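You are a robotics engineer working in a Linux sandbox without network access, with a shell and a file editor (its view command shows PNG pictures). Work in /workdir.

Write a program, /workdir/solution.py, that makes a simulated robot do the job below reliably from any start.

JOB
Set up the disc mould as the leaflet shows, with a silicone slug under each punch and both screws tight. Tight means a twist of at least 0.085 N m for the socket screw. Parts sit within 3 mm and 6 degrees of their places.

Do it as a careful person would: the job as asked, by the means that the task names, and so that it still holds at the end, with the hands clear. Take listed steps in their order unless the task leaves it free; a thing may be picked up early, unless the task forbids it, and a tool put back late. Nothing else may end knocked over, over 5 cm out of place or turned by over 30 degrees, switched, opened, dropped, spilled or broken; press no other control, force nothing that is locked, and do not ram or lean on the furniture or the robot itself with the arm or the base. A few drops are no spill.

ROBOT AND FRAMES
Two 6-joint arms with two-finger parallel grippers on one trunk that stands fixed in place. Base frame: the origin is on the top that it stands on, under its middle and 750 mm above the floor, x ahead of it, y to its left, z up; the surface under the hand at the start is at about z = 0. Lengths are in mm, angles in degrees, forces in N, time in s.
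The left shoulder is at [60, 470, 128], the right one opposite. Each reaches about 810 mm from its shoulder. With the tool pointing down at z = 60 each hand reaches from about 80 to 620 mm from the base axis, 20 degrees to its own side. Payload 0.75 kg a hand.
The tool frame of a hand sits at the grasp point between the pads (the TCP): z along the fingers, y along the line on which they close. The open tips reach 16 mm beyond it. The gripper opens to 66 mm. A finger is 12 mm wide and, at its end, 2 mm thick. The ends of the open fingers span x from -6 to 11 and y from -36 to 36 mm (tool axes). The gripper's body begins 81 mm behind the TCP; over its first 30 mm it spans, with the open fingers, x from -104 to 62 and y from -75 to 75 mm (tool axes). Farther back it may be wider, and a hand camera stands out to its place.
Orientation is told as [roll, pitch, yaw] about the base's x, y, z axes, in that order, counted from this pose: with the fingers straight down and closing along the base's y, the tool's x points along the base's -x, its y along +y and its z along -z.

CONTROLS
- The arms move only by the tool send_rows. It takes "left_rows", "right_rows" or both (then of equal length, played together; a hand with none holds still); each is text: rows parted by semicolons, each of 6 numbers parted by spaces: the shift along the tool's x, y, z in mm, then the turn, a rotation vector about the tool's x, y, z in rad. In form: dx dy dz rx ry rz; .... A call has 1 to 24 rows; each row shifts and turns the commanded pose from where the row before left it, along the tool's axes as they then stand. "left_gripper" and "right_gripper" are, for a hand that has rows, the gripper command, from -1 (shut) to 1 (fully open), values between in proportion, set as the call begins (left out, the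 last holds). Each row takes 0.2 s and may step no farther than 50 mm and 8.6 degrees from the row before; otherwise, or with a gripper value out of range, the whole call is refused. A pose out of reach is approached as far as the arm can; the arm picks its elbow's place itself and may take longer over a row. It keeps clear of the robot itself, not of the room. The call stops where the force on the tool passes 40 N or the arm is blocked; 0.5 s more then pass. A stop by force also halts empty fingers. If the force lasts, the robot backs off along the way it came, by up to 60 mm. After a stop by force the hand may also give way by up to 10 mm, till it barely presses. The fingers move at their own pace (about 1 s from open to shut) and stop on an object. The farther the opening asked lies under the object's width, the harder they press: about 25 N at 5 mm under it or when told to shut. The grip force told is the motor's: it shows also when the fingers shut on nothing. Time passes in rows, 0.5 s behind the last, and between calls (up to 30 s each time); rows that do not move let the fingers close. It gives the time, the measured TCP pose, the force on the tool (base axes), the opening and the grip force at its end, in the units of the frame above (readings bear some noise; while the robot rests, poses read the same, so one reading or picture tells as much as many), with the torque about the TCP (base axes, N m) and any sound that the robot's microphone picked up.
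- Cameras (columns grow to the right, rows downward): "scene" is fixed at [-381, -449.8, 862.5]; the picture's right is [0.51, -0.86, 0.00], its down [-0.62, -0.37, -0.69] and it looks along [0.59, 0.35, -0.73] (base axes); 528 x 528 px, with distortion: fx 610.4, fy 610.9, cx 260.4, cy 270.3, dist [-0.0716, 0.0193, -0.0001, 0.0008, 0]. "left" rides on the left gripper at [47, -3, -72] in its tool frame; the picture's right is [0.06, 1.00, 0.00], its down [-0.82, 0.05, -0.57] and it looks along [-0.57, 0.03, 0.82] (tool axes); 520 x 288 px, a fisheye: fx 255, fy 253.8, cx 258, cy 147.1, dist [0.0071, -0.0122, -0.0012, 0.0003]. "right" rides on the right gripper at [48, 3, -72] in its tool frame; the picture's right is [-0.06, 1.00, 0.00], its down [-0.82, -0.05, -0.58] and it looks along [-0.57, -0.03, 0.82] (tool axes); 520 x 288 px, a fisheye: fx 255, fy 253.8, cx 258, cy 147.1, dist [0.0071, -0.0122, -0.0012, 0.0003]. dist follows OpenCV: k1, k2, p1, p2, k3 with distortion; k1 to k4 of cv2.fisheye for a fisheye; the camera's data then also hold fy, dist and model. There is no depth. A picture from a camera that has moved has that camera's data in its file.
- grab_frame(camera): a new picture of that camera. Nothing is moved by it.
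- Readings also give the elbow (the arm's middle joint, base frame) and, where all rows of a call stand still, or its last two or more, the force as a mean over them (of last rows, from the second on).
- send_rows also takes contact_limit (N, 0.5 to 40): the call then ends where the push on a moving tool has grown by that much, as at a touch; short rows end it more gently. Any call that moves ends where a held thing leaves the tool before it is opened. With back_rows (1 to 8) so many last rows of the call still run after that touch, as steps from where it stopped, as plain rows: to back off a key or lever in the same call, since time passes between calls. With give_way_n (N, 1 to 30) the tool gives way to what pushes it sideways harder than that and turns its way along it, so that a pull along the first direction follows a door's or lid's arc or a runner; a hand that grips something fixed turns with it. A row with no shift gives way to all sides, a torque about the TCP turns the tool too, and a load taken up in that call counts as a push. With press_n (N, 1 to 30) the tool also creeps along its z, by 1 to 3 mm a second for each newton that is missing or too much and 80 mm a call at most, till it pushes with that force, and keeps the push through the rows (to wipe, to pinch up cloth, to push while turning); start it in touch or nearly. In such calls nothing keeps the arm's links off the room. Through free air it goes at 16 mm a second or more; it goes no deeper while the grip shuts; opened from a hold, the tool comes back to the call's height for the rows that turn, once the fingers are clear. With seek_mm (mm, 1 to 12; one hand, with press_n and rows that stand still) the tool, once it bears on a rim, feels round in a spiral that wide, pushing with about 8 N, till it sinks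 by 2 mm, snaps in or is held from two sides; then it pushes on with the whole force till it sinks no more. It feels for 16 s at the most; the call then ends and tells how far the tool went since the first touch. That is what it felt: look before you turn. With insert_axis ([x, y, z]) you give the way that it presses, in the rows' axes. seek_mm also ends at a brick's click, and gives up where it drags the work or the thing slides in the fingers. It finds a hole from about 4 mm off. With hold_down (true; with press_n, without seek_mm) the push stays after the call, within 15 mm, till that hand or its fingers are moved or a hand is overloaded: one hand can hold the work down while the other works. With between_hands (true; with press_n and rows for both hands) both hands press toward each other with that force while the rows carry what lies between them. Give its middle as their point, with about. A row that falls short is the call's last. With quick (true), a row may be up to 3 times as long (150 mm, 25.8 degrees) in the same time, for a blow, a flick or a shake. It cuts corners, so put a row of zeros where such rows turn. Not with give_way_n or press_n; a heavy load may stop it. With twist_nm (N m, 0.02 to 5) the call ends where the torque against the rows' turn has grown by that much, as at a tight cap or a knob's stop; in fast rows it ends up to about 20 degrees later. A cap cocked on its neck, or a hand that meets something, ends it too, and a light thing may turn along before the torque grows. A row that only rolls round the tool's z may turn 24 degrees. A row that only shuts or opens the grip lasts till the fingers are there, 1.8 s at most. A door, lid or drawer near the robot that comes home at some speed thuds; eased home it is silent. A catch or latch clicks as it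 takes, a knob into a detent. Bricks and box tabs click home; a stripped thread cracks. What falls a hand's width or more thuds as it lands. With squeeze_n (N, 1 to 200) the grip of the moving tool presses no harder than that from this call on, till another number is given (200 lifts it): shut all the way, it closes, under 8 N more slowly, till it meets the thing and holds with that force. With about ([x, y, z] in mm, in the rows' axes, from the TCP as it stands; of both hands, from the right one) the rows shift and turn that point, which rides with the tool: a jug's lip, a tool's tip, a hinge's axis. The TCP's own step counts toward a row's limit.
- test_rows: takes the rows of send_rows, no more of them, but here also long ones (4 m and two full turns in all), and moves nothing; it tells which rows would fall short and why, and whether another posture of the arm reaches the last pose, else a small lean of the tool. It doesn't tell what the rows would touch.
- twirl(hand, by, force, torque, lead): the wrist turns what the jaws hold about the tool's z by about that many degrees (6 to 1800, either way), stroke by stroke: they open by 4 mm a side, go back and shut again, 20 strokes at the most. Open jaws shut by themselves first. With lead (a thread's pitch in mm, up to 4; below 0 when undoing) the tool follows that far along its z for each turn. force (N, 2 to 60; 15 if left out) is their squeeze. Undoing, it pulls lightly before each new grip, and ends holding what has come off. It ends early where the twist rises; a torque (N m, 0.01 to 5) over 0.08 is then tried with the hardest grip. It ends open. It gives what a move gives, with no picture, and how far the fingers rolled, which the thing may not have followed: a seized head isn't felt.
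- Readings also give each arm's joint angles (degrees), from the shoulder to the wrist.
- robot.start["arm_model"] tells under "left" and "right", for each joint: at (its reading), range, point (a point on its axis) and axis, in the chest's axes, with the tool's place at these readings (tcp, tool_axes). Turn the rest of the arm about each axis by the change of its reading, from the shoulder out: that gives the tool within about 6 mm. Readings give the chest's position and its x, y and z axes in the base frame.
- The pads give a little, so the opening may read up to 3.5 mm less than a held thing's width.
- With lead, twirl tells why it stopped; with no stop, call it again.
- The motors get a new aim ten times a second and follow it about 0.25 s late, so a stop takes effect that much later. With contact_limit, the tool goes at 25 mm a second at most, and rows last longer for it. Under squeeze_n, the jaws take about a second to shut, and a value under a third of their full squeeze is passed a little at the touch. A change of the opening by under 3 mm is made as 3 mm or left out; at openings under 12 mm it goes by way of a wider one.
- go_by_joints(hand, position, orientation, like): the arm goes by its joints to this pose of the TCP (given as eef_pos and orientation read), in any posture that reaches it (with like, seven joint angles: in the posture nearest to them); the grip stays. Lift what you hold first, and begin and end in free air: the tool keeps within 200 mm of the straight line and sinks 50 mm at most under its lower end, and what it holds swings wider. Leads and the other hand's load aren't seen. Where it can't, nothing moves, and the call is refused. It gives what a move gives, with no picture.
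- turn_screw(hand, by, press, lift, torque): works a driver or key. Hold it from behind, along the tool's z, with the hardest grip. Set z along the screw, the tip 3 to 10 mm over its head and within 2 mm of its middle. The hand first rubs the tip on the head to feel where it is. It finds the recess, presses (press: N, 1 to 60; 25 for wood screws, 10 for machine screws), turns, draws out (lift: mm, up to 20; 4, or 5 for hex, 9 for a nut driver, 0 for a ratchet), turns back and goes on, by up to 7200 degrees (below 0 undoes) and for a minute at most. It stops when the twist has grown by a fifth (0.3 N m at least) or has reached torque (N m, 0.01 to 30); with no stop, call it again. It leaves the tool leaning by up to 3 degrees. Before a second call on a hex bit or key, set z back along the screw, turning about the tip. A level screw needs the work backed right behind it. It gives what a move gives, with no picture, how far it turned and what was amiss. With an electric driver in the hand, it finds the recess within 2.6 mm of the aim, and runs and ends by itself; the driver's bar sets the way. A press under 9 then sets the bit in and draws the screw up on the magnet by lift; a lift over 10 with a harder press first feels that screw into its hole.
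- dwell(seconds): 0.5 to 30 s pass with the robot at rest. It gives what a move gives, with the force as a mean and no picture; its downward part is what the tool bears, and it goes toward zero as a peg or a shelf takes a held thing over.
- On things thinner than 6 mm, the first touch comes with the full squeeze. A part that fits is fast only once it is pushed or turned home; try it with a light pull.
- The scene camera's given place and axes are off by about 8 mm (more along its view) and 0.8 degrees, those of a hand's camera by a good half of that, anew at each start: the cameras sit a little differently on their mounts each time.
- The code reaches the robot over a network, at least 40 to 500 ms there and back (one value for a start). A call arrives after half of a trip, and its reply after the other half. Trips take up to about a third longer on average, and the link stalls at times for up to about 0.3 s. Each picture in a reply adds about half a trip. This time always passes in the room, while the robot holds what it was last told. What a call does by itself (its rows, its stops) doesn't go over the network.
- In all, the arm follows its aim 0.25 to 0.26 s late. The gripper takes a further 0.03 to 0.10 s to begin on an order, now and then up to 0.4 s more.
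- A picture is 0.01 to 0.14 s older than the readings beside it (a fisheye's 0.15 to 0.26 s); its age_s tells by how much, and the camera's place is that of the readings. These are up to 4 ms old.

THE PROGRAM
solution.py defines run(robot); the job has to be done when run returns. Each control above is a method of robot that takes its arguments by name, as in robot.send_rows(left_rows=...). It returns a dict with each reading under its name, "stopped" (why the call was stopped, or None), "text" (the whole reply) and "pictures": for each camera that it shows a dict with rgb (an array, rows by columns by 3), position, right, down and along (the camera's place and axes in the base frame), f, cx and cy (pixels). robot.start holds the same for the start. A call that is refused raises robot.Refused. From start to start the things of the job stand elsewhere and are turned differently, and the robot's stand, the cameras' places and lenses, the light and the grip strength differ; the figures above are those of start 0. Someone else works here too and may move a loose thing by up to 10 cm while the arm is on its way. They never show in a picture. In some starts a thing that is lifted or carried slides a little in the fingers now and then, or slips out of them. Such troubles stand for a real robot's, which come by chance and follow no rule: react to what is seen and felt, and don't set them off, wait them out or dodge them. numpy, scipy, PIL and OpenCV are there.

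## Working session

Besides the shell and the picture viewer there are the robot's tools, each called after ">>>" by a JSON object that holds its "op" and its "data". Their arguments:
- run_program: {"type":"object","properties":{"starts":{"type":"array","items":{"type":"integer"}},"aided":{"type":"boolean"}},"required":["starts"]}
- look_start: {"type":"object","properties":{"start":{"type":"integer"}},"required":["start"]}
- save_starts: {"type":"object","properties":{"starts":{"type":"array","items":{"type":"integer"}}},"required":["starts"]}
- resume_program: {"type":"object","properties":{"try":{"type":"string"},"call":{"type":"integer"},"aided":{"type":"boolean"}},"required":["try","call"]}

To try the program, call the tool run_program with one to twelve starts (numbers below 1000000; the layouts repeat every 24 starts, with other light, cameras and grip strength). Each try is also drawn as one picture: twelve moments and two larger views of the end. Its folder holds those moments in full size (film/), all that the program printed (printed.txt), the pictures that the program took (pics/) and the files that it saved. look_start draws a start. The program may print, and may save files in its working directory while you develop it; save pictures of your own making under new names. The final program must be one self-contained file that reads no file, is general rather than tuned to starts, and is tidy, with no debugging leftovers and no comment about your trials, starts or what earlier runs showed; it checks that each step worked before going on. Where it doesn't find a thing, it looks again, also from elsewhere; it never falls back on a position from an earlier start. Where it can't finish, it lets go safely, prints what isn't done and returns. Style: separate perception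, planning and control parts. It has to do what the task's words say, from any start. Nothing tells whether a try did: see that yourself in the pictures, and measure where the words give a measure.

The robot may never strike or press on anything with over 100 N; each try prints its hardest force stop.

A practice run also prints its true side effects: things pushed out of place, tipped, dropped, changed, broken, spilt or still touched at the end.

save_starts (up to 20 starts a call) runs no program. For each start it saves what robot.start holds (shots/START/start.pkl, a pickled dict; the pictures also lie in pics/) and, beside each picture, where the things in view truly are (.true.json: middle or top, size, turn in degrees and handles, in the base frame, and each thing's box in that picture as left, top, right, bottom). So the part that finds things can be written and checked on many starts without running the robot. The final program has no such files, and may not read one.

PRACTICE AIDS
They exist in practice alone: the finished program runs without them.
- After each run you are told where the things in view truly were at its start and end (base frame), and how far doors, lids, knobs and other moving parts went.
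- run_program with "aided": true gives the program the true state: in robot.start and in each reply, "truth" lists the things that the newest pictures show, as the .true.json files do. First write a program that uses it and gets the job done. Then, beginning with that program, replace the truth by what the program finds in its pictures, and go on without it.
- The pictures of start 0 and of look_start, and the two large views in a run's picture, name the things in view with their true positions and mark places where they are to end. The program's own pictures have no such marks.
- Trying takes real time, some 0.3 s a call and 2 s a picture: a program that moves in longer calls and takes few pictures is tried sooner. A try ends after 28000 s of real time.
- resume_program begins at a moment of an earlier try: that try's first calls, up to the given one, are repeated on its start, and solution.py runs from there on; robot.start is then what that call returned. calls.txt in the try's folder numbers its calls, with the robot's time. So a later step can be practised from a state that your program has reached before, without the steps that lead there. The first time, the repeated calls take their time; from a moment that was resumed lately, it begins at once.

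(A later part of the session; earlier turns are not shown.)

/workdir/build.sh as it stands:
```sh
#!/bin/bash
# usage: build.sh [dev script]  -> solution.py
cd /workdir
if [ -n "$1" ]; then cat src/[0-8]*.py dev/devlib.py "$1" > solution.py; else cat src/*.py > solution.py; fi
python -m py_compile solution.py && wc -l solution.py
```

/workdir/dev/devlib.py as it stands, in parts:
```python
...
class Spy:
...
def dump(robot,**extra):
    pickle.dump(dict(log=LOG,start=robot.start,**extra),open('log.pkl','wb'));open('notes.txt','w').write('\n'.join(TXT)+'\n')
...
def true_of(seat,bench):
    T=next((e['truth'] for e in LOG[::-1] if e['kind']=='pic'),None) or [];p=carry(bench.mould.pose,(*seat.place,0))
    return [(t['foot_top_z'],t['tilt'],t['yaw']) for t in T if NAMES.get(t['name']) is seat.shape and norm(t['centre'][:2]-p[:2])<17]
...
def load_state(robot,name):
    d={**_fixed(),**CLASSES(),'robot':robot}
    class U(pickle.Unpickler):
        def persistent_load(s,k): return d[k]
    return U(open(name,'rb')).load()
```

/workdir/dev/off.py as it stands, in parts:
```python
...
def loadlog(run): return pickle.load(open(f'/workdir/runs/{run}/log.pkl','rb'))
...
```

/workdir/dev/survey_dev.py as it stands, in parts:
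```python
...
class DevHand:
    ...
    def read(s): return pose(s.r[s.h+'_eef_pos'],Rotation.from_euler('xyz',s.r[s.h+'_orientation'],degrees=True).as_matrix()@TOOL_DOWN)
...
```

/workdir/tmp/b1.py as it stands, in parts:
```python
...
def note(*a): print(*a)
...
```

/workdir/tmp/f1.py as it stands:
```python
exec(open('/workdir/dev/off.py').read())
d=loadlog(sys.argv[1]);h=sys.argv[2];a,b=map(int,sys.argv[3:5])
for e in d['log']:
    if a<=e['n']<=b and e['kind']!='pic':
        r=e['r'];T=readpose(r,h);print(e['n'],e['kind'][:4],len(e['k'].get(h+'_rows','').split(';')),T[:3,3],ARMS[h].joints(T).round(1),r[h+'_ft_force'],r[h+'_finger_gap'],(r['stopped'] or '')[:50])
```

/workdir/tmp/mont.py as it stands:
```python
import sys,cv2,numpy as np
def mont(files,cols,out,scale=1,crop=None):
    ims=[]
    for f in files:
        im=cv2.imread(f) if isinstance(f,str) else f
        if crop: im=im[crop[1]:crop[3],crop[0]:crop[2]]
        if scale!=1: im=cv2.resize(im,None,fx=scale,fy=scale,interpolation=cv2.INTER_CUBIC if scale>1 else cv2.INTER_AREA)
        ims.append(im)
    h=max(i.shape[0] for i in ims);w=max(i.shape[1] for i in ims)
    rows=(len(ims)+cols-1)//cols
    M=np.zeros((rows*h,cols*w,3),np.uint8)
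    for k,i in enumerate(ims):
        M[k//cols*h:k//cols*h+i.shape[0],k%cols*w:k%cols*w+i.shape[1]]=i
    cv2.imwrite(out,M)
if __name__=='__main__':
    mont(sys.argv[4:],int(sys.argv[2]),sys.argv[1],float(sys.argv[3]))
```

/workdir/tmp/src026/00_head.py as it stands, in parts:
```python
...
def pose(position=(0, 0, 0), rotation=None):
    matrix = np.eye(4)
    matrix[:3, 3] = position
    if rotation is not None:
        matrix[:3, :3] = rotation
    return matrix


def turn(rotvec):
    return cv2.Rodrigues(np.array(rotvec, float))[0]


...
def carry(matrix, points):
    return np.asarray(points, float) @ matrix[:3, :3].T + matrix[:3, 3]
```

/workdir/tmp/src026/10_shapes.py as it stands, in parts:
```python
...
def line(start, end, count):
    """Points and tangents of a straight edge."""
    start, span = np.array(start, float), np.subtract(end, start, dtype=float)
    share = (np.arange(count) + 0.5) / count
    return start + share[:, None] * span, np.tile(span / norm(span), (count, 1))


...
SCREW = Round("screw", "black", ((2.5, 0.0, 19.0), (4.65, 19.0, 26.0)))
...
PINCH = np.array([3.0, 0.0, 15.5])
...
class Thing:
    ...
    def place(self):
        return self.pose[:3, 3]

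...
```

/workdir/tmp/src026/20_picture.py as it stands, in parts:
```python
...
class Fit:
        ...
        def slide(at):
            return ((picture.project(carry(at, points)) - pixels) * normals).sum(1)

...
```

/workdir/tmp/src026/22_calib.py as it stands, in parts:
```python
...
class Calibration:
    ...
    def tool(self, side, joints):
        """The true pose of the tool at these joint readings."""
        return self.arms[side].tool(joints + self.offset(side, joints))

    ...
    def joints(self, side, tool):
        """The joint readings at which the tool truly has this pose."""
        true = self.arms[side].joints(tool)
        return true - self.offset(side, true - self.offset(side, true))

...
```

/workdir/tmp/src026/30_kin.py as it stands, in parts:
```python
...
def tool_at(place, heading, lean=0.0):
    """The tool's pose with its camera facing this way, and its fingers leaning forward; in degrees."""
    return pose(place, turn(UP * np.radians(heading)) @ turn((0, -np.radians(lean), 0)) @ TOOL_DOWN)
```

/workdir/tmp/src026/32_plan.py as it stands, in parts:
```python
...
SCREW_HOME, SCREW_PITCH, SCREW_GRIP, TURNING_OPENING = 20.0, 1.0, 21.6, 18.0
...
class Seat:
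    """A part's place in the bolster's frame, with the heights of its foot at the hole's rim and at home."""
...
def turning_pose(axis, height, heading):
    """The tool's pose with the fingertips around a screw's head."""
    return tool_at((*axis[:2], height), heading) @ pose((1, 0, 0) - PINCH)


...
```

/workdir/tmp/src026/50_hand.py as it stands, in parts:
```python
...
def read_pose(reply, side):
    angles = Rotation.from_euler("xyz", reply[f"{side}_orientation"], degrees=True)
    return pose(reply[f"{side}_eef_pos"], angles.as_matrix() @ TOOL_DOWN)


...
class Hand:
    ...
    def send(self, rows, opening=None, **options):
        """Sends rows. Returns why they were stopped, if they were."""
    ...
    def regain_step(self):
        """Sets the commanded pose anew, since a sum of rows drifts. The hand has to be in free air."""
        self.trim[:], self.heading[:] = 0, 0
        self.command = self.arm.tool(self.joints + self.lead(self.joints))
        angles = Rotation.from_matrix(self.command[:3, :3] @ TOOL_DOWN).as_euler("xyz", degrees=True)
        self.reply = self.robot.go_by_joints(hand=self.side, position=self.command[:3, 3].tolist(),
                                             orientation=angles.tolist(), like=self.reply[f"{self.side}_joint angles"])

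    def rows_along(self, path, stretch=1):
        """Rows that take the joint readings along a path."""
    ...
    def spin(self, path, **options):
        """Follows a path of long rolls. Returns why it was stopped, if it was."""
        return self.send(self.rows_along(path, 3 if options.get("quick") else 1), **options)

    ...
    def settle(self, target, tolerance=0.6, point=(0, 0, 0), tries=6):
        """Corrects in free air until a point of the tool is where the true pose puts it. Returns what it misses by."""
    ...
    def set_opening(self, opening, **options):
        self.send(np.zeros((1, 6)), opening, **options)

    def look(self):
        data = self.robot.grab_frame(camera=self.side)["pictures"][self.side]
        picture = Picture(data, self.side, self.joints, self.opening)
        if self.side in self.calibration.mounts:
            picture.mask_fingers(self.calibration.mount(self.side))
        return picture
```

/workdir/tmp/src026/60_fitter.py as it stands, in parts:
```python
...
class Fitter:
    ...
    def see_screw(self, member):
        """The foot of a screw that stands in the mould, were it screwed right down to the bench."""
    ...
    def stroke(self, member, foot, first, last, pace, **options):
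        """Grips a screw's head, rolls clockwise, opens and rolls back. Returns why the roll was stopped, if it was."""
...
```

```bash
cd /workdir && cat > dev/e13.py <<'EOF'
def run(robot):
    import traceback
    robot=Spy(robot);F=load_state(robot,'/workdir/runs/026_start4/state50.pkl')
    try:
        for h in F.hands.values(): h.reply=robot.start;h.command=read_pose(robot.start,h.side)
        bench=F.bench;m=[m for m in bench.mould.members if m.shape is SCREW][0];m.pose[2,3]=20.0
        hand=F.at_work=F.hands['left'];axis=carry(bench.mould.pose,m.place);first,last=43.3,-196.7
        def relook():
            hand.slide(turning_pose(axis,m.place[2]+SCREW_GRIP+15,first),8);hand.regain_step();return F.see_screw(m)
        foot=relook();F.stroke(m,foot,first,first-110,8);foot=relook()
        for rep in range(2):
            tools=[turning_pose(foot,foot[2]+20+SCREW_GRIP,h) for h in np.arange(first,first-(200 if rep==0 else 130),-2.5)]
            path=np.array([F.calibration.joints('left',t) for t in tools])
            hand.slide(tools[0],5);hand.settle(tools[0],1.0,PINCH,3);hand.set_opening(0)
            for k,q in enumerate(path[1:]):
                hand.send([*hand.rows_along([q]),np.zeros(6),np.zeros(6),np.zeros(6)]);y=''
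                if k%2==0: hand.look();y=true_of(Seat(SCREW,m.place[:2],0,0),bench)
                note('P',2.5*(k+1),'%.2f'%((hand.arm.joints(hand.command)-hand.joints)[5]*hand.heading[5]),'%.3f'%(np.array(hand.reply['left_moment'])@hand.tool[:3,2]),hand.opening,y and y[0][2])
            hand.set_opening(TURNING_OPENING);hand.spin(path[::-4],quick=True);hand.spin(path[:1]);foot=relook()
    except Exception: note(traceback.format_exc());print('CRASH')
    finally: dump(robot,cal=(F.calibration.errors,F.calibration.mounts),B=F.bench.mould.pose)
EOF
./build.sh dev/e13.py
```

```text
1919 solution.py
```

>>> {"op": "resume_program", "data": {"try": "026_start4", "call": 386, "aided": true}}

```text
start 4: the program ran to its end; ended at 898 s after 228 calls; force stops 0; side effects: none; picture: runs/028_start4/film.png
truly, at the start (base frame, mm): mould bolster middle [190.0, -39.0, 14.0], turned -77.0 degrees; cavity insert middle [-5.0, 119.0, 20.0], turned -94.0 degrees; silicone slug middle [154.0, -258.0, 6.0], turned -85.0 degrees; brass punch middle [95.0, -199.0, 14.0], turned -80.0 degrees; cavity insert middle [61.0, 94.0, 20.0], turned -80.0 degrees; silicone slug middle [94.0, -247.0, 6.0], turned -107.0 degrees; brass punch middle [108.0, -292.0, 14.0], turned -63.0 degrees; cavity insert middle [-5.0, 166.0, 20.0], turned -90.0 degrees; silicone slug middle [204.0, -313.0, 6.0], turned -122.0 degrees; brass punch middle [125.0, -354.0, 14.0], turned -83.0 degrees; retainer plate middle [136.0, 227.0, 6.0], turned -96.0 degrees; press plate middle [238.0, 187.0, 6.0], turned -110.0 degrees; guide pillar middle [301.0, -296.0, 44.0], turned -87.0 degrees; guide pillar middle [304.0, -345.0, 44.0], turned -87.0 degrees; stem thermometer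 middle [307.0, -403.0, 28.0], turned -87.0 degrees; socket screw middle [296.0, -206.0, 26.0], turned -87.0 degrees
truly, at the end (base frame, mm): mould bolster middle [191.0, -39.0, 14.0], turned -77.0 degrees; cavity insert middle [180.0, 8.0, 30.0], turned -130.0 degrees; silicone slug middle [154.0, -258.0, 6.0], turned -85.0 degrees; brass punch middle [95.0, -199.0, 14.0], turned -80.0 degrees; cavity insert middle [196.0, -62.0, 30.0], turned -70.0 degrees; silicone slug middle [94.0, -247.0, 6.0], turned -107.0 degrees; brass punch middle [108.0, -292.0, 14.0], turned -63.0 degrees; cavity insert middle [188.0, -27.0, 30.0], turned -70.0 degrees; silicone slug middle [204.0, -313.0, 6.0], turned -122.0 degrees; brass punch middle [125.0, -354.0, 14.0], turned -83.0 degrees; retainer plate middle [188.0, -27.0, 34.0], turned -77.0 degrees; press plate middle [238.0, 187.0, 6.0], turned -110.0 degrees; guide pillar middle [301.0, -296.0, 44.0], turned -87.0 degrees; guide pillar middle [304.0, -345.0, 44.0], turned -87.0 degrees; stem thermometer middle [307.0, -403.0, 28.0], turned -87.0 degrees; socket screw middle [160.0, 36.0, 33.0], turned 116.0 degrees
```

```bash
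cd /workdir && cat > tmp/pp.py <<'EOF'
import sys,numpy as np,cv2
R=[l.split()[2:] for l in open('/workdir/runs/%s/notes.txt'%sys.argv[1]) if l.split()[1:2]==['P']]
im=np.full((700,1500,3),255,np.uint8);s=1480/len(R)
for v in np.arange(0,0.25,0.05):
    cv2.line(im,(0,int(650-v*2500)),(1500,int(650-v*2500)),(200,200,200));cv2.putText(im,'%.2f'%v,(0,int(648-v*2500)),0,.5,(0,0,0))
for col,f in(((255,0,0),lambda r:float(r[1])*.155*2500),((0,0,255),lambda r:abs(float(r[2]))*2500),((0,160,0),lambda r:(float(r[3])-7.5)*60+480)):
    cv2.polylines(im,[np.array([(10+k*s,650-f(r)) for k,r in enumerate(R)],np.int32)],False,col,1,cv2.LINE_AA)
for k,r in enumerate(R):
    if len(r)>4 and r[4]!='[]': cv2.putText(im,r[4][:-2],(int(k*s),670+(k//2%2)*18),0,.38,(0,0,0))
cv2.imwrite('/workdir/tmp/a.png',im)
EOF
python tmp/pp.py 028_start4
```

```text
(no output)
```

View /workdir/tmp/a.png

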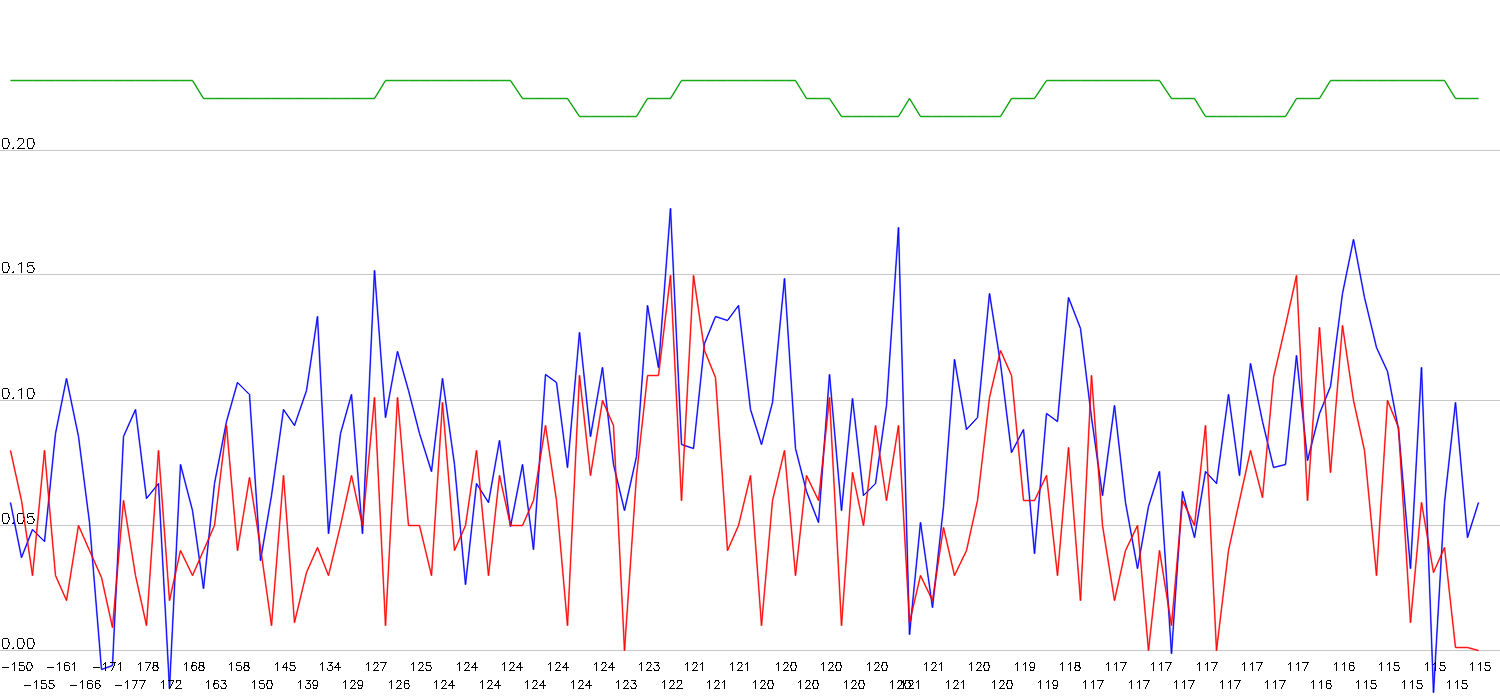

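```bash
cd /workdir
cat > dev/e14.py <<'EOF'
def run(robot):
    import traceback
    robot=Spy(robot);F=load_state(robot,'/workdir/runs/026_start4/state50.pkl')
    try:
        for h in F.hands.values(): h.reply=robot.start;h.command=read_pose(robot.start,h.side)
        bench=F.bench;m=[m for m in bench.mould.members if m.shape is SCREW][0];m.pose[2,3]=20.0
        hand=F.at_work=F.hands['left'];axis=carry(bench.mould.pose,m.place);first,last=43.3,-196.7
        def relook():
            hand.slide(turning_pose(axis,m.place[2]+SCREW_GRIP+15,first),8);hand.regain_step();return F.see_screw(m)
        def yaw():
            hand.look();y=true_of(Seat(SCREW,m.place[:2],0,0),bench);return y and y[0][2]
        def stroke(pace=8,dz=0,off=(0,0),tilt=(0,0),hammer=0,**o):
            T=lambda h:tool_at((*foot[:2],foot[2]+20+SCREW_GRIP+dz),h)@pose((1+off[0],off[1],0),turn(np.radians([*tilt,0])))@pose(-PINCH)
            tools=[T(h) for h in np.linspace(first,last,int(240/pace)+1)]
            path=np.array([F.calibration.joints('left',t) for t in tools])
            hand.slide(tools[0],5);hand.settle(tools[0],1.0,PINCH,3);s=None
            if hammer:
                for k in range(0,len(path)-hammer,hammer):
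                    s=s or hand.send(hand.rows_along(path[k+1:k+1+hammer],3 if o else 1),0,**o);op=hand.opening;hand.set_opening(TURNING_OPENING)
            else:
                hand.set_opening(0);s=hand.spin(path[1:],**o);op=hand.opening;hand.set_opening(TURNING_OPENING)
            r=np.abs(path[:,5]-hand.joints[5]).argmin()
            hand.spin(path[np.linspace(r,0,int(r*pace/16)+2).round().astype(int)][1:],quick=True)
            return op,s and s[:60],yaw()
        for name,n,kw in (('quick',4,dict(pace=24,quick=True)),('base',4,{}),('hammer',2,dict(hammer=4)),('hammerq',2,dict(hammer=2,pace=20,quick=True)),
                          ('deep',2,dict(dz=-1.2)),('high',2,dict(dz=2)),('side',2,dict(off=(0,4))),('tiltx',2,dict(tilt=(7,0),dz=0.5)),
                          ('lean+',2,dict(tilt=(0,10),dz=1)),('lean-',2,dict(tilt=(0,-10),dz=1)),('quick',2,dict(pace=24,quick=True)),('slow',1,dict(pace=1.5))):
            foot=relook()
            note('V',name,[stroke(**kw) for _ in range(n)])
    except Exception: note(traceback.format_exc());print('CRASH')
    finally: dump(robot,cal=(F.calibration.errors,F.calibration.mounts),B=F.bench.mould.pose)
EOF
./build.sh dev/e14.py
```

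```text
1929 solution.py
```

>>> {"op": "resume_program", "data": {"try": "026_start4", "call": 386, "aided": true}}

```text
start 4: the program ran to its end; ended at 1198 s after 305 calls; force stops 0; side effects: dm retainer is still touched; picture: runs/029_start4/film.png
truly, at the start (base frame, mm): mould bolster middle [190.0, -39.0, 14.0], turned -77.0 degrees; cavity insert middle [-5.0, 119.0, 20.0], turned -94.0 degrees; silicone slug middle [154.0, -258.0, 6.0], turned -85.0 degrees; brass punch middle [95.0, -199.0, 14.0], turned -80.0 degrees; cavity insert middle [61.0, 94.0, 20.0], turned -80.0 degrees; silicone slug middle [94.0, -247.0, 6.0], turned -107.0 degrees; brass punch middle [108.0, -292.0, 14.0], turned -63.0 degrees; cavity insert middle [-5.0, 166.0, 20.0], turned -90.0 degrees; silicone slug middle [204.0, -313.0, 6.0], turned -122.0 degrees; brass punch middle [125.0, -354.0, 14.0], turned -83.0 degrees; retainer plate middle [136.0, 227.0, 6.0], turned -96.0 degrees; press plate middle [238.0, 187.0, 6.0], turned -110.0 degrees; guide pillar middle [301.0, -296.0, 44.0], turned -87.0 degrees; guide pillar middle [304.0, -345.0, 44.0], turned -87.0 degrees; stem thermometer middle [307.0, -403.0, 28.0], turned -87.0 degrees; socket screw middle [296.0, -206.0, 26.0], turned -87.0 degrees
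truly, at the end (base frame, mm): mould bolster middle [190.0, -39.0, 14.0], turned -77.0 degrees; cavity insert middle [179.0, 8.0, 30.0], turned -121.0 degrees; silicone slug middle [154.0, -258.0, 6.0], turned -85.0 degrees; brass punch middle [95.0, -199.0, 14.0], turned -80.0 degrees; cavity insert middle [196.0, -62.0, 30.0], turned -64.0 degrees; silicone slug middle [94.0, -247.0, 6.0], turned -107.0 degrees; brass punch middle [108.0, -292.0, 14.0], turned -63.0 degrees; cavity insert middle [187.0, -27.0, 30.0], turned -62.0 degrees; silicone slug middle [204.0, -313.0, 6.0], turned -122.0 degrees; brass punch middle [125.0, -354.0, 14.0], turned -83.0 degrees; retainer plate middle [188.0, -26.0, 34.0], turned -77.0 degrees; press plate middle [238.0, 187.0, 6.0], turned -110.0 degrees; guide pillar middle [301.0, -296.0, 44.0], turned -87.0 degrees; guide pillar middle [304.0, -345.0, 44.0], turned -87.0 degrees; stem thermometer middle [307.0, -403.0, 28.0], turned -87.0 degrees; socket screw middle [159.0, 36.0, 33.0], turned 108.0 degrees
```

```bash
cd /workdir; grep -v "group\|  screw" runs/029_start4/notes.txt | cut -c1-230
```

```text
  31 V quick [(9.0, None, 122.0), (9.0, None, 120.0), (9.0, None, 119.0), (9.0, None, 118.0)]
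  70 V base [(9.0, None, 117.0), (9.0, None, 116.0), (9.0, None, 115.0), (9.0, None, 115.0)]
 110 V hammer [(9.0, None, 114.0), (9.0, None, 113.0)]
 148 V hammerq [(9.0, None, 112.0), (9.0, None, 112.0)]
 171 V deep [(9.0, None, 112.0), (9.0, None, 112.0)]
 191 V high [(9.0, None, 111.0), (9.0, None, 110.0)]
 209 V side [(9.0, None, 110.0), (9.0, None, 110.0)]
 232 V tiltx [(0.0, 'stopped in row 6 (left hand): the held thing left the tool; ', 110.0), (9.0, None, 109.0)]
 251 V lean+ [(9.0, None, 109.0), (9.0, None, 109.0)]
 271 V lean- [(9.0, None, 109.0), (8.7, None, 109.0)]
 288 V quick [(9.0, None, 108.0), (8.4, None, 109.0)]
 305 V slow [(9.0, None, 108.0)]
```

```bash
cd /workdir
python tmp/f1.py 026_start5 left 393 405; python tmp/f1.py 026_start8 right 540 549;  python - <<'EOF'
exec(open('/workdir/dev/off.py').read())
for run,n,h in(('026_start5',403,'left'),('026_start3',464,'left'),('026_start8',546,'right')):
    e=[e for e in loadlog(run)['log'] if e['n']==n][0];print(e['k'][h+'_rows'][:200]);print(e['r']['text'][:900]);print()
EOF
```

```text
393 send 1 [202.6  19.6  56.6] [ 72.   28.3  82.8   1.1  69.5 118.8] [-2.9, 10.0, 1.1] 8.4 
394 send 12 [199.8  18.6  56.3] [  72.3   28.5   82.5    1.3   69.9 -120.2] [4.2, -10.4, 0.2] 8.4 
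395 send 1 [199.7  18.7  56.3] [  72.3   28.4   82.7    1.4   69.7 -120.4] [-0.1, 1.1, -1.3] 18.3 
396 send 16 [202.9  18.1  56.3] [ 71.9  28.6  82.3   1.4  69.8 118.7] [3.4, -12.3, -1.1] 18.3 
397 send 4 [202.7  19.6  71.1] [ 71.8  27.6  81.    1.5  72.4 118.3] [1.1, -2.0, -6.0] 18.3 
398 go_b 1 [202.7  19.6  71.8] [ 71.8  27.5  81.1   1.5  72.4 118.3] [-0.2, -0.8, -0.6] 18.3 
400 send 5 [203.6  18.9  56.3] [ 71.8  28.4  82.7   1.4  69.4 118.7] [-0.4, -0.3, 3.1] 18.3 
401 send 2 [204.2  20.1  56.3] [ 71.7  28.4  82.6   1.3  69.8 118.3] [-2.6, 9.1, 0.4] 18.3 
402 send 2 [201.8  18.7  56.8] [ 72.   28.6  82.2   1.5  70.1 118.4] [-1.1, 5.9, 0.4] 18.3 
403 send 2 [202.8  17.8  57.8] [ 71.9  28.3  82.5   1.5  69.5 118.5] [-0.8, 2.4, 0.6] 18.3 stopped in row 2 (left hand): the force on the too
404 send 1 [202.8  17.7  57.8] [ 71.9  28.3  82.5   1.5  69.5 118.7] [0.0, 2.6, -0.3] 18.3 
405 send 6 [204.   15.7  97.7] [ 71.9  25.7  78.8   1.3  74.8 119.2] [0.3, -1.6, -4.9] 18.3 
541 send 4 [178.2 -24.2  58.9] [  75.2   25.    87.8   -0.    66.  -119.2] [0.6, 0.7, 3.5] 17.7 
542 send 2 [176.3 -26.7  57.9] [  75.3   24.9   88.1   -0.1   66.5 -118.5] [2.3, 8.8, -2.0] 17.7 
543 send 2 [176.4 -26.9  57.9] [  75.3   24.9   88.1   -0.1   66.5 -118.6] [2.0, 6.2, -2.9] 17.7 
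544 send 2 [178.3 -23.6  59.9] [  75.2   24.9   87.8   -0.    65.9 -119.2] [1.2, 6.2, -1.9] 17.7 
545 send 1 [180.1 -25.5  60.1] [  75.    24.8   87.8   -0.2   66.3 -119.4] [1.6, 2.8, 0.5] 8.1 
546 send 24 [179.7 -32.5  59.7] [74.7 25.1 87.5 -0.  68.8 -9.8] [-0.8, -3.0, -1.2] 0.0 stopped in row 16 (right hand): the force on the t
547 send 1 [179.7 -32.5  59.7] [74.7 25.1 87.5 -0.  68.8 -9.8] [-0.1, -2.1, -0.5] 18.0 
548 send 8 [178.1 -21.7  66.9] [  75.3   24.    87.8   -0.1   65.7 -119.4] [2.2, 8.1, -1.6] 18.0 
549 send 3 [179.2 -22.8  82. ] [  75.1   22.9   86.6   -0.    68.2 -118.9] [0.7, 1.5, -4.5] 18.0 
-4.12387 -1.84287 -8.30047 0.02326 0.00445 -0.00622; 0.00000 0.00000 0.00000 0.00000 0.00000 0.00000
clock: 671.9
left_eef_pos: [202.8, 17.8, 57.8]
left_orientation: [0.9, 1.1, 47.2]
left_ft_force: [-0.8, 2.4, 0.6]
left_moment: [-0.05, -0.12, -0.02]
left_finger_gap: 18.3
left_gripper_force: 0.1
left_joint angles: [71.9, 28.3, 0.0, 82.5, 1.5, 69.5, 118.6]
left_elbow: [119.9, 284.7, 364.0]
right_eef_pos: [253.7, -336.2, 243.4]
right_orientation: [-0.3, 23.0, 38.2]
right_ft_force: [0.9, 0.6, 0.7]
right_moment: [0.01, 0.02, -0.01]
right_finger_gap: 17.4
right_gripper_force: 0.1
right_joint angles: [35.7, -8.7, 0.0, 99.9, -1.3, 111.9, -2.8]
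right_elbow: [71.2, -462.0, 433.8]
left joints allow a turn about the tool's z of: [290.0, -50.0]
chest position: [0.0, 0.1, 128.2]
chest axes: [[1.0, 0.0, 0.0], [0.0, 1.0, 0.0], [0.0, 0.0, 1.0]]
stops so far: 1, the hardest at 40 N
stopped in row 2 (left hand): the force on the tool passed its limit at 40 N (the readings are from after the stop); the com

0.92153 0.02696 8.08568 0.02232 -0.00296 -0.27390; 0.09787 0.52351 -0.00598 -0.00003 0.00003 -0.27030; 0.10146 0.52110 0.00138 -0.00002 0.00002 -0.27030; 0.10576 0.52090 0.00864 -0.00001 0.00002 -0.27
clock: 768.1
left_eef_pos: [123.6, 12.8, 57.7]
left_orientation: [-0.7, 2.8, 154.9]
left_ft_force: [0.2, 3.9, 1.0]
left_moment: [-0.19, 0.06, 0.07]
left_finger_gap: 18.0
left_gripper_force: 0.1
left_joint angles: [83.2, 25.3, 0.0, 87.7, -3.0, 66.2, -120.7]
left_elbow: [81.0, 289.1, 374.1]
right_eef_pos: [250.1, -347.2, 246.3]
right_orientation: [-3.7, 25.9, 32.6]
right_ft_force: [0.0, 0.1, -1.4]
right_moment: [0.03, 0.0, 0.02]
right_finger_gap: 17.4
right_gripper_force: 0.0
right_joint angles: [35.2, -8.6, 0.0, 100.1, -2.8, 114.5, 1.1]
right_elbow: [71.1, -461.9, 434.0]
left joints allow a turn about the tool's z of: [50.0, -290.0]
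chest position: [0.0, -0.1, 127.9]
chest axes: [[1.0, 0.0, 0.0], [0.0, 1.0, 0.0], [0.0, 0.0, 1.0]]
stops so far: 1, the hardest at 40 N
stopped in row 1 (left hand): the force on the tool passed its limit at 40 N (the readings are from after the stop); the com

-5.85730 3.28001 14.30552 -0.03110 -0.01842 0.13761; 1.33062 -3.72608 -3.17381 0.01103 0.00339 0.13510; -0.38747 1.42690 -0.00538 -0.00861 -0.00143 0.13512; 0.01337 -0.26907 -0.00017 0.00001 -0.00000 
clock: 813.5
left_eef_pos: [255.2, 336.8, 246.3]
left_orientation: [0.1, 22.3, -36.9]
left_ft_force: [-0.1, -0.1, 0.1]
left_moment: [-0.01, 0.01, 0.02]
left_finger_gap: 18.3
left_gripper_force: 0.0
left_joint angles: [35.0, -8.9, 0.0, 99.4, -0.9, 111.9, -2.1]
left_elbow: [70.0, 462.9, 434.0]
right_eef_pos: [179.7, -32.5, 59.7]
right_orientation: [0.2, 1.3, 84.5]
right_ft_force: [-0.8, -3.0, -1.2]
right_moment: [0.05, 0.04, -0.01]
right_finger_gap: 0.0
right_gripper_force: 25.9
right_joint angles: [74.7, 25.1, 0.0, 87.5, 0.0, 68.8, -9.9]
right_elbow: [108.0, -295.0, 375.2]
right joints allow a turn about the tool's z of: [180.0, -160.0]
chest position: [-0.1, 0.0, 128.0]
chest axes: [[1.0, 0.0, 0.0], [0.0, 1.0, 0.0], [0.0, 0.0, 1.0]]
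stops so far: 1, the hardest at 40 N
stopped in row 16 (right hand): the force on the tool passed its limit at 40 N (the readings are from after the stop); t
```

```bash
cd /workdir && awk '/== 8 slug/,/== 9 punch/' runs/026_start11/notes.txt | cut -c1-150 | head -14; echo; awk '/== 8 slug/,/== 9 punch/' runs/026_start12/notes.txt | grep -v "group\|target" | cut -c1-170 | head -60; echo;  awk '/== 9 punch/,/== 12 pillar/' runs/026_start10/notes.txt | grep -v "gap\|group\|target" | cut -c1-150
```

```text
 628 == 8 slug
 628  take slug right -16 315.0 [ 163.09 -375.39    0.  ]
 632   spare slug 0.90 1.00 [-0.13 -0.46  0.04]
 634   spare slug 0.86 0.94 [1.06 0.31 0.  ]
 640   shut 0.0 19.0 [17.78 10.66 19.37]
 640 TROUBLE Moved the fingers have missed the slug
 670  take slug right -16 315.0 [ 163.09 -375.39    0.  ]
 674   spare slug 0.92 1.00 [-0.21 -0.41  0.04]
 676   spare slug 0.89 1.00 [ 0.23 -0.07  0.05]
 682   shut 0.0 21.2 [19.12  7.81 23.09]
 682 TROUBLE Moved the fingers have missed the slug
 712  take slug right -16 315.0 [ 163.09 -375.39    0.  ]
 716   spare slug 0.91 1.00 [ 0.22 -0.26  0.05]
 718   spare slug 0.88 1.00 [-0.28 -0.15  0.06]

 595 == 8 slug
 595  take slug right -16 120.0 [  63.78 -262.93    0.  ]
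 599   spare slug 0.87 1.00 [-0.85 -0.14  0.  ]
 601   spare slug 0.78 1.00 [-0.   -0.21 -0.05]
 607   shut 14.4 31.1 [ 0.79 -1.29 -1.2 ]
 609   held 0.64 0.48 [ 0.07 -0.1  -0.02 -0.06 -0.44  0.01] slid 0.85 [ 2.    0.05 -3.13  0.5  -7.81  0.27] 14.4
 612   held 0.74 0.50 [ 0.07 -0.02  0.01 -0.18 -1.11 -0.07] slid 0.78 [ 0.14  0.04 -0.2  -0.88 -2.18 -0.61] 14.4
 614   held 0.64 0.50 [ 0.13 -0.11  0.   -0.1  -0.51 -0.01] slid 0.84 [ 2.26  0.13 -3.46  0.54 -7.48  0.2 ] 14.4
 614   peck (0, 0) [ 1.15  1.4   8.8  -0.4  -0.24  0.05]
 615      gap 8.8 miss 0.9 down 3.0 lag -inf [0.44 0.45 6.54] 1.1
 616      gap 6.5 miss 0.7 down 3.0 lag 0.4 [ 0.21 -0.1   3.38] 2.6
 617      gap 3.4 miss 0.7 down 0.0 lag -0.1 [0.21 0.   3.18] 2.3
 618      gap 3.2 miss 0.5 down 1.7 lag 0.5 [0.73 1.19 1.95] 3.6
 619      gap 1.9 miss 1.0 down 0.0 lag -1.9 [-0.29 -0.52  0.62] 2.0
 620      gap 0.6 miss 0.7 down 1.7 lag -1.1 [-0.51 -1.22 -0.24] 3.4
 621      gap -0.2 miss 1.2 down 0.0 lag -0.9 [-0.41 -0.62 -0.74] 2.6
 622      gap -0.7 miss 0.6 down 1.7 lag 0.7 [-0.32 -0.52 -0.84] 4.5
 623      gap -0.8 miss 0.4 down 1.7 lag 1.5 [-0.21 -0.43 -1.74] 7.0
 624      gap -1.7 miss 0.2 down 1.7 lag 3.1 [-0.21 -0.33 -1.84] 10.1
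 629   held 0.63 0.48 [ 0.13 -0.06 -0.02 -0.   -0.48  0.02] slid 0.88 [ 2.08  0.07 -3.15  0.3  -7.29  0.11] 14.4
 629   peck (0, 0) [-0.11  0.87  7.95  0.03 -0.05 -0.22]
 630      gap 8.0 miss 0.5 down 3.0 lag -inf [-0.19  0.81  7.02] 2.5
 631      gap 7.0 miss 0.5 down 3.0 lag -0.7 [-0.39  0.12  3.28] 0.6
 632      gap 3.3 miss 0.7 down 0.0 lag -0.2 [-0.4  -0.12  2.99] 0.4
 633      gap 3.0 miss 0.8 down 0.0 lag -0.1 [0.24 0.11 2.99] 1.3
 634      gap 3.0 miss 0.4 down 1.7 lag 1.4 [0.24 0.31 2.69] -0.2
 635      gap 2.7 miss 0.2 down 1.7 lag 1.6 [0.32 0.57 1.2 ] 2.1
 636      gap 1.2 miss 0.4 down 1.7 lag -0.7 [-0.89  0.03 -0.76] 0.6
 637      gap -0.8 miss 0.9 down 1.7 lag 0.7 [-0.9  -0.11 -1.05] 2.3
 638      gap -1.0 miss 0.9 down 1.7 lag 1.4 [-0.82 -0.28 -2.02] 3.4
 639      gap -2.0 miss 0.8 down 1.7 lag 3.0 [-0.82 -0.28 -2.12] 6.7
 644   held 0.63 0.49 [-0.01 -0.14  0.06 -0.04  0.76  0.03] slid 0.86 [ 2.64 -0.14 -4.   -0.2  -8.9   0.02] 14.4
 644   peck [0.85 0.85] [ 0.21 -0.14  8.29 -1.52  0.15  0.32]
 646      gap 9.0 miss 1.3 down 3.0 lag -inf [-0.4   0.58  7.75] 1.9
 647      gap 7.8 miss 0.9 down 3.0 lag 1.0 [-0.28  1.07  5.65] 1.5
 648      gap 5.7 miss 0.5 down 3.0 lag -2.2 [-0.33 -1.53  0.88] -0.8
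 649      gap 0.9 miss 1.6 down 0.0 lag -0.1 [0.53 0.44 0.11] 2.7
 650      gap 0.1 miss 0.7 down 1.7 lag 1.4 [ 0.42  0.54 -0.1 ] 5.5
 651      gap -0.1 miss 0.7 down 1.7 lag 3.0 [ 0.32  0.54 -0.2 ] 7.2
 656   held 0.67 0.50 [ 0.12 -0.13 -0.02 -0.1  -1.35 -0.  ] slid 0.79 [ 1.86  0.21 -2.93  0.08 -7.34 -0.18] 14.4
 656   peck [-0.85  0.85] [ 0.72  0.17 10.22  2.29 -0.26  0.27]
 658      gap 9.7 miss 2.5 down 3.0 lag -inf [1.83 0.16 6.81] 0.0
 659      gap 6.8 miss 1.9 down 3.0 lag 1.3 [0.73 2.45 4.96] 2.8
 660      gap 5.0 miss 1.6 down 2.5 lag -0.8 [-0.38  1.    2.45] 0.8
 661      gap 2.4 miss 0.7 down 0.0 lag -0.6 [-0.1  -0.1   1.98] 0.6
 662      gap 2.0 miss 0.5 down 1.7 lag -1.4 [ 0.06 -0.25 -1.07] 0.4
 663      gap -1.1 miss 0.1 down 1.7 lag -0.4 [ 0.16 -0.25 -1.87] 1.4
 664      gap -1.9 miss 0.2 down 1.7 lag 1.2 [ 0.16 -0.15 -1.97] 3.0
 665      gap -2.0 miss 0.3 down 1.7 lag 2.8 [ 0.16 -0.05 -2.07] 6.4
 666      gap -2.1 miss 0.4 down 1.7 lag 4.4 [ 0.15 -0.12 -2.15] 7.6
 671   held 0.65 0.50 [ 0.11 -0.11  0.01 -0.09 -0.68 -0.  ] slid 0.87 [ 2.26  0.11 -3.47  0.71 -7.74  0.34] 14.4
 671   peck [-0.85 -0.85] [ 0.96  1.53  8.65 -0.56  0.08  0.07]
 672      gap 8.6 miss 1.8 down 3.0 lag -inf [0.12 1.59 9.26] 1.9
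 673      gap 9.3 miss 0.2 down 3.0 lag -inf [-0.21  0.1   6.42] 2.8
 674      gap 6.4 miss 1.0 down 3.0 lag -0.9 [-0.14  0.08  1.85] 1.4
 675      gap 1.8 miss 0.3 down 1.7 lag 0.7 [0.66 0.64 0.82] 3.0
 676      gap 0.8 miss 0.8 down 0.0 lag -0.9 [ 0.34 -0.7   0.47] 0.8
 677      gap 0.5 miss 0.8 down 1.7 lag 0.8 [ 0.33 -0.83  0.49] 2.8
 678      gap 0.5 miss 0.9 down 1.7 lag 2.4 [ 0.33 -0.83  0.39] 5.8
 679      gap 0.4 miss 0.9 down 1.7 lag 4.0 [ 0.32 -0.87  0.3 ] 6.3

 695 == 9 punch
 695  take punch right 0 75.0 [ 161.68 -186.18    0.  ]
 699   spare punch 0.76 1.00 [ 0.67 -1.32 -0.12]
 701   spare punch 0.74 1.00 [-0.15  0.12 -0.12]
 701 TROUBLE Moved the punch is not where it was
 731  take punch right 0 75.0 [ 161.68 -186.18    0.  ]
 735   spare punch 0.09 1.00 [-1.73  7.45  0.02]
 735 TROUBLE Moved the punch is not where it was
 765 cands punch []
 765  take punch right 0 75.0 [  78.01 -150.2     0.  ]
 769   spare punch 0.76 1.00 [ 0.26 -0.13 -0.11]
 771   spare punch 0.67 1.00 [ 0.   -0.38 -0.06]
 777   shut 23.6 33.2 [ 0.05 -1.77  0.52]
 779   held 0.82 0.70 [-0.25 -0.   -0.33 -0.27 -2.55  0.  ] slid 0.82 [-0.16  0.01 -0.57 -0.5  -2.75 -0.01] 23.6
 782   held 0.84 0.70 [-0.25 -0.03 -0.31 -0.16 -2.37  0.01] slid 0.86 [-0.21 -0.01 -0.46 -0.43 -2.61  0.01] 23.6
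 784   held 0.81 0.69 [-0.28  0.01 -0.26 -0.13 -2.55 -0.  ] slid 0.81 [-0.23  0.02 -0.41 -0.27 -2.73 -0.02] 23.6
 784   peck (0, 0) [ 0.92  2.47  9.46  0.31 -0.22 -0.02]
 800   held 0.75 0.69 [ 0.09  0.02 -0.55 -0.31 -1.17 -0.01] slid 0.77 [ 0.44  0.09 -1.17 -0.78 -0.79 -0.1 ] 23.6
 800   peck (0, 0) [-1.87 -1.77  7.6  -1.51  0.6   0.03]
 815      sunk 2.7 lag 4.3 8.8
 815   sunk to 41.9
 818   check 0.85 0.95 [ 0.07 -0.01 -1.25 -0.74 -1.2   0.  ] [([41.0, 68.0], 0, -120.0)]
 820   check 0.84 0.74 [ 0.12  0.19  0.18  0.25 -0.66 -0.  ] [([41.0, 68.0], 0, -120.0)]
 820 == 10 punch
 820  take punch right -16 150.0 [   2.85 -272.72    0.  ]
 824   spare punch 0.90 1.00 [-0.59 -0.38 -0.15]
 826   spare punch 0.88 1.00 [-0.03  0.18 -0.18]
 832   shut 23.8 33.0 [ 0.47 -0.76 -1.68]
 834   held 0.79 0.69 [-0.28  0.03  0.77  0.1  -0.96  0.04] slid 0.85 [-0.98  0.11  2.38  0.   -1.56 -0.06] 23.8
 837   held 0.82 0.69 [ 0.88 -0.01 -0.04  0.   -0.85  0.  ] slid 0.84 [ 1.02 -0.05 -0.33  0.11 -0.71  0.1 ] 23.8
 839   held 0.78 0.69 [ 0.8  -0.05 -0.09 -0.07 -0.98 -0.02] slid 0.79 [ 1.05  0.05 -0.85 -0.   -0.99 -0.03] 23.8
 839   peck (0, 0) [ 1.19  1.72  9.13  0.45 -0.43  0.06]
 848      sunk 3.7 lag 5.4 13.5
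 849      sunk 2.9 lag 4.2 9.7
 849   sunk to 42.1
 852   check 0.91 1.00 [ 0.06 -0.05  1.85  0.17  0.29  0.  ] [([41.0, 68.0], 0, -151.0)]
 854   check 0.81 0.58 [ 0.05  0.    0.21  0.39 -0.35 -0.  ] [([41.0, 68.0], 0, -151.0)]
 854 == 11 punch
 881 cands punch []
 902 cands punch []
 931 cands punch []
 931 TROUBLE Trouble no punch is in sight
 934 == 12 pillar
```

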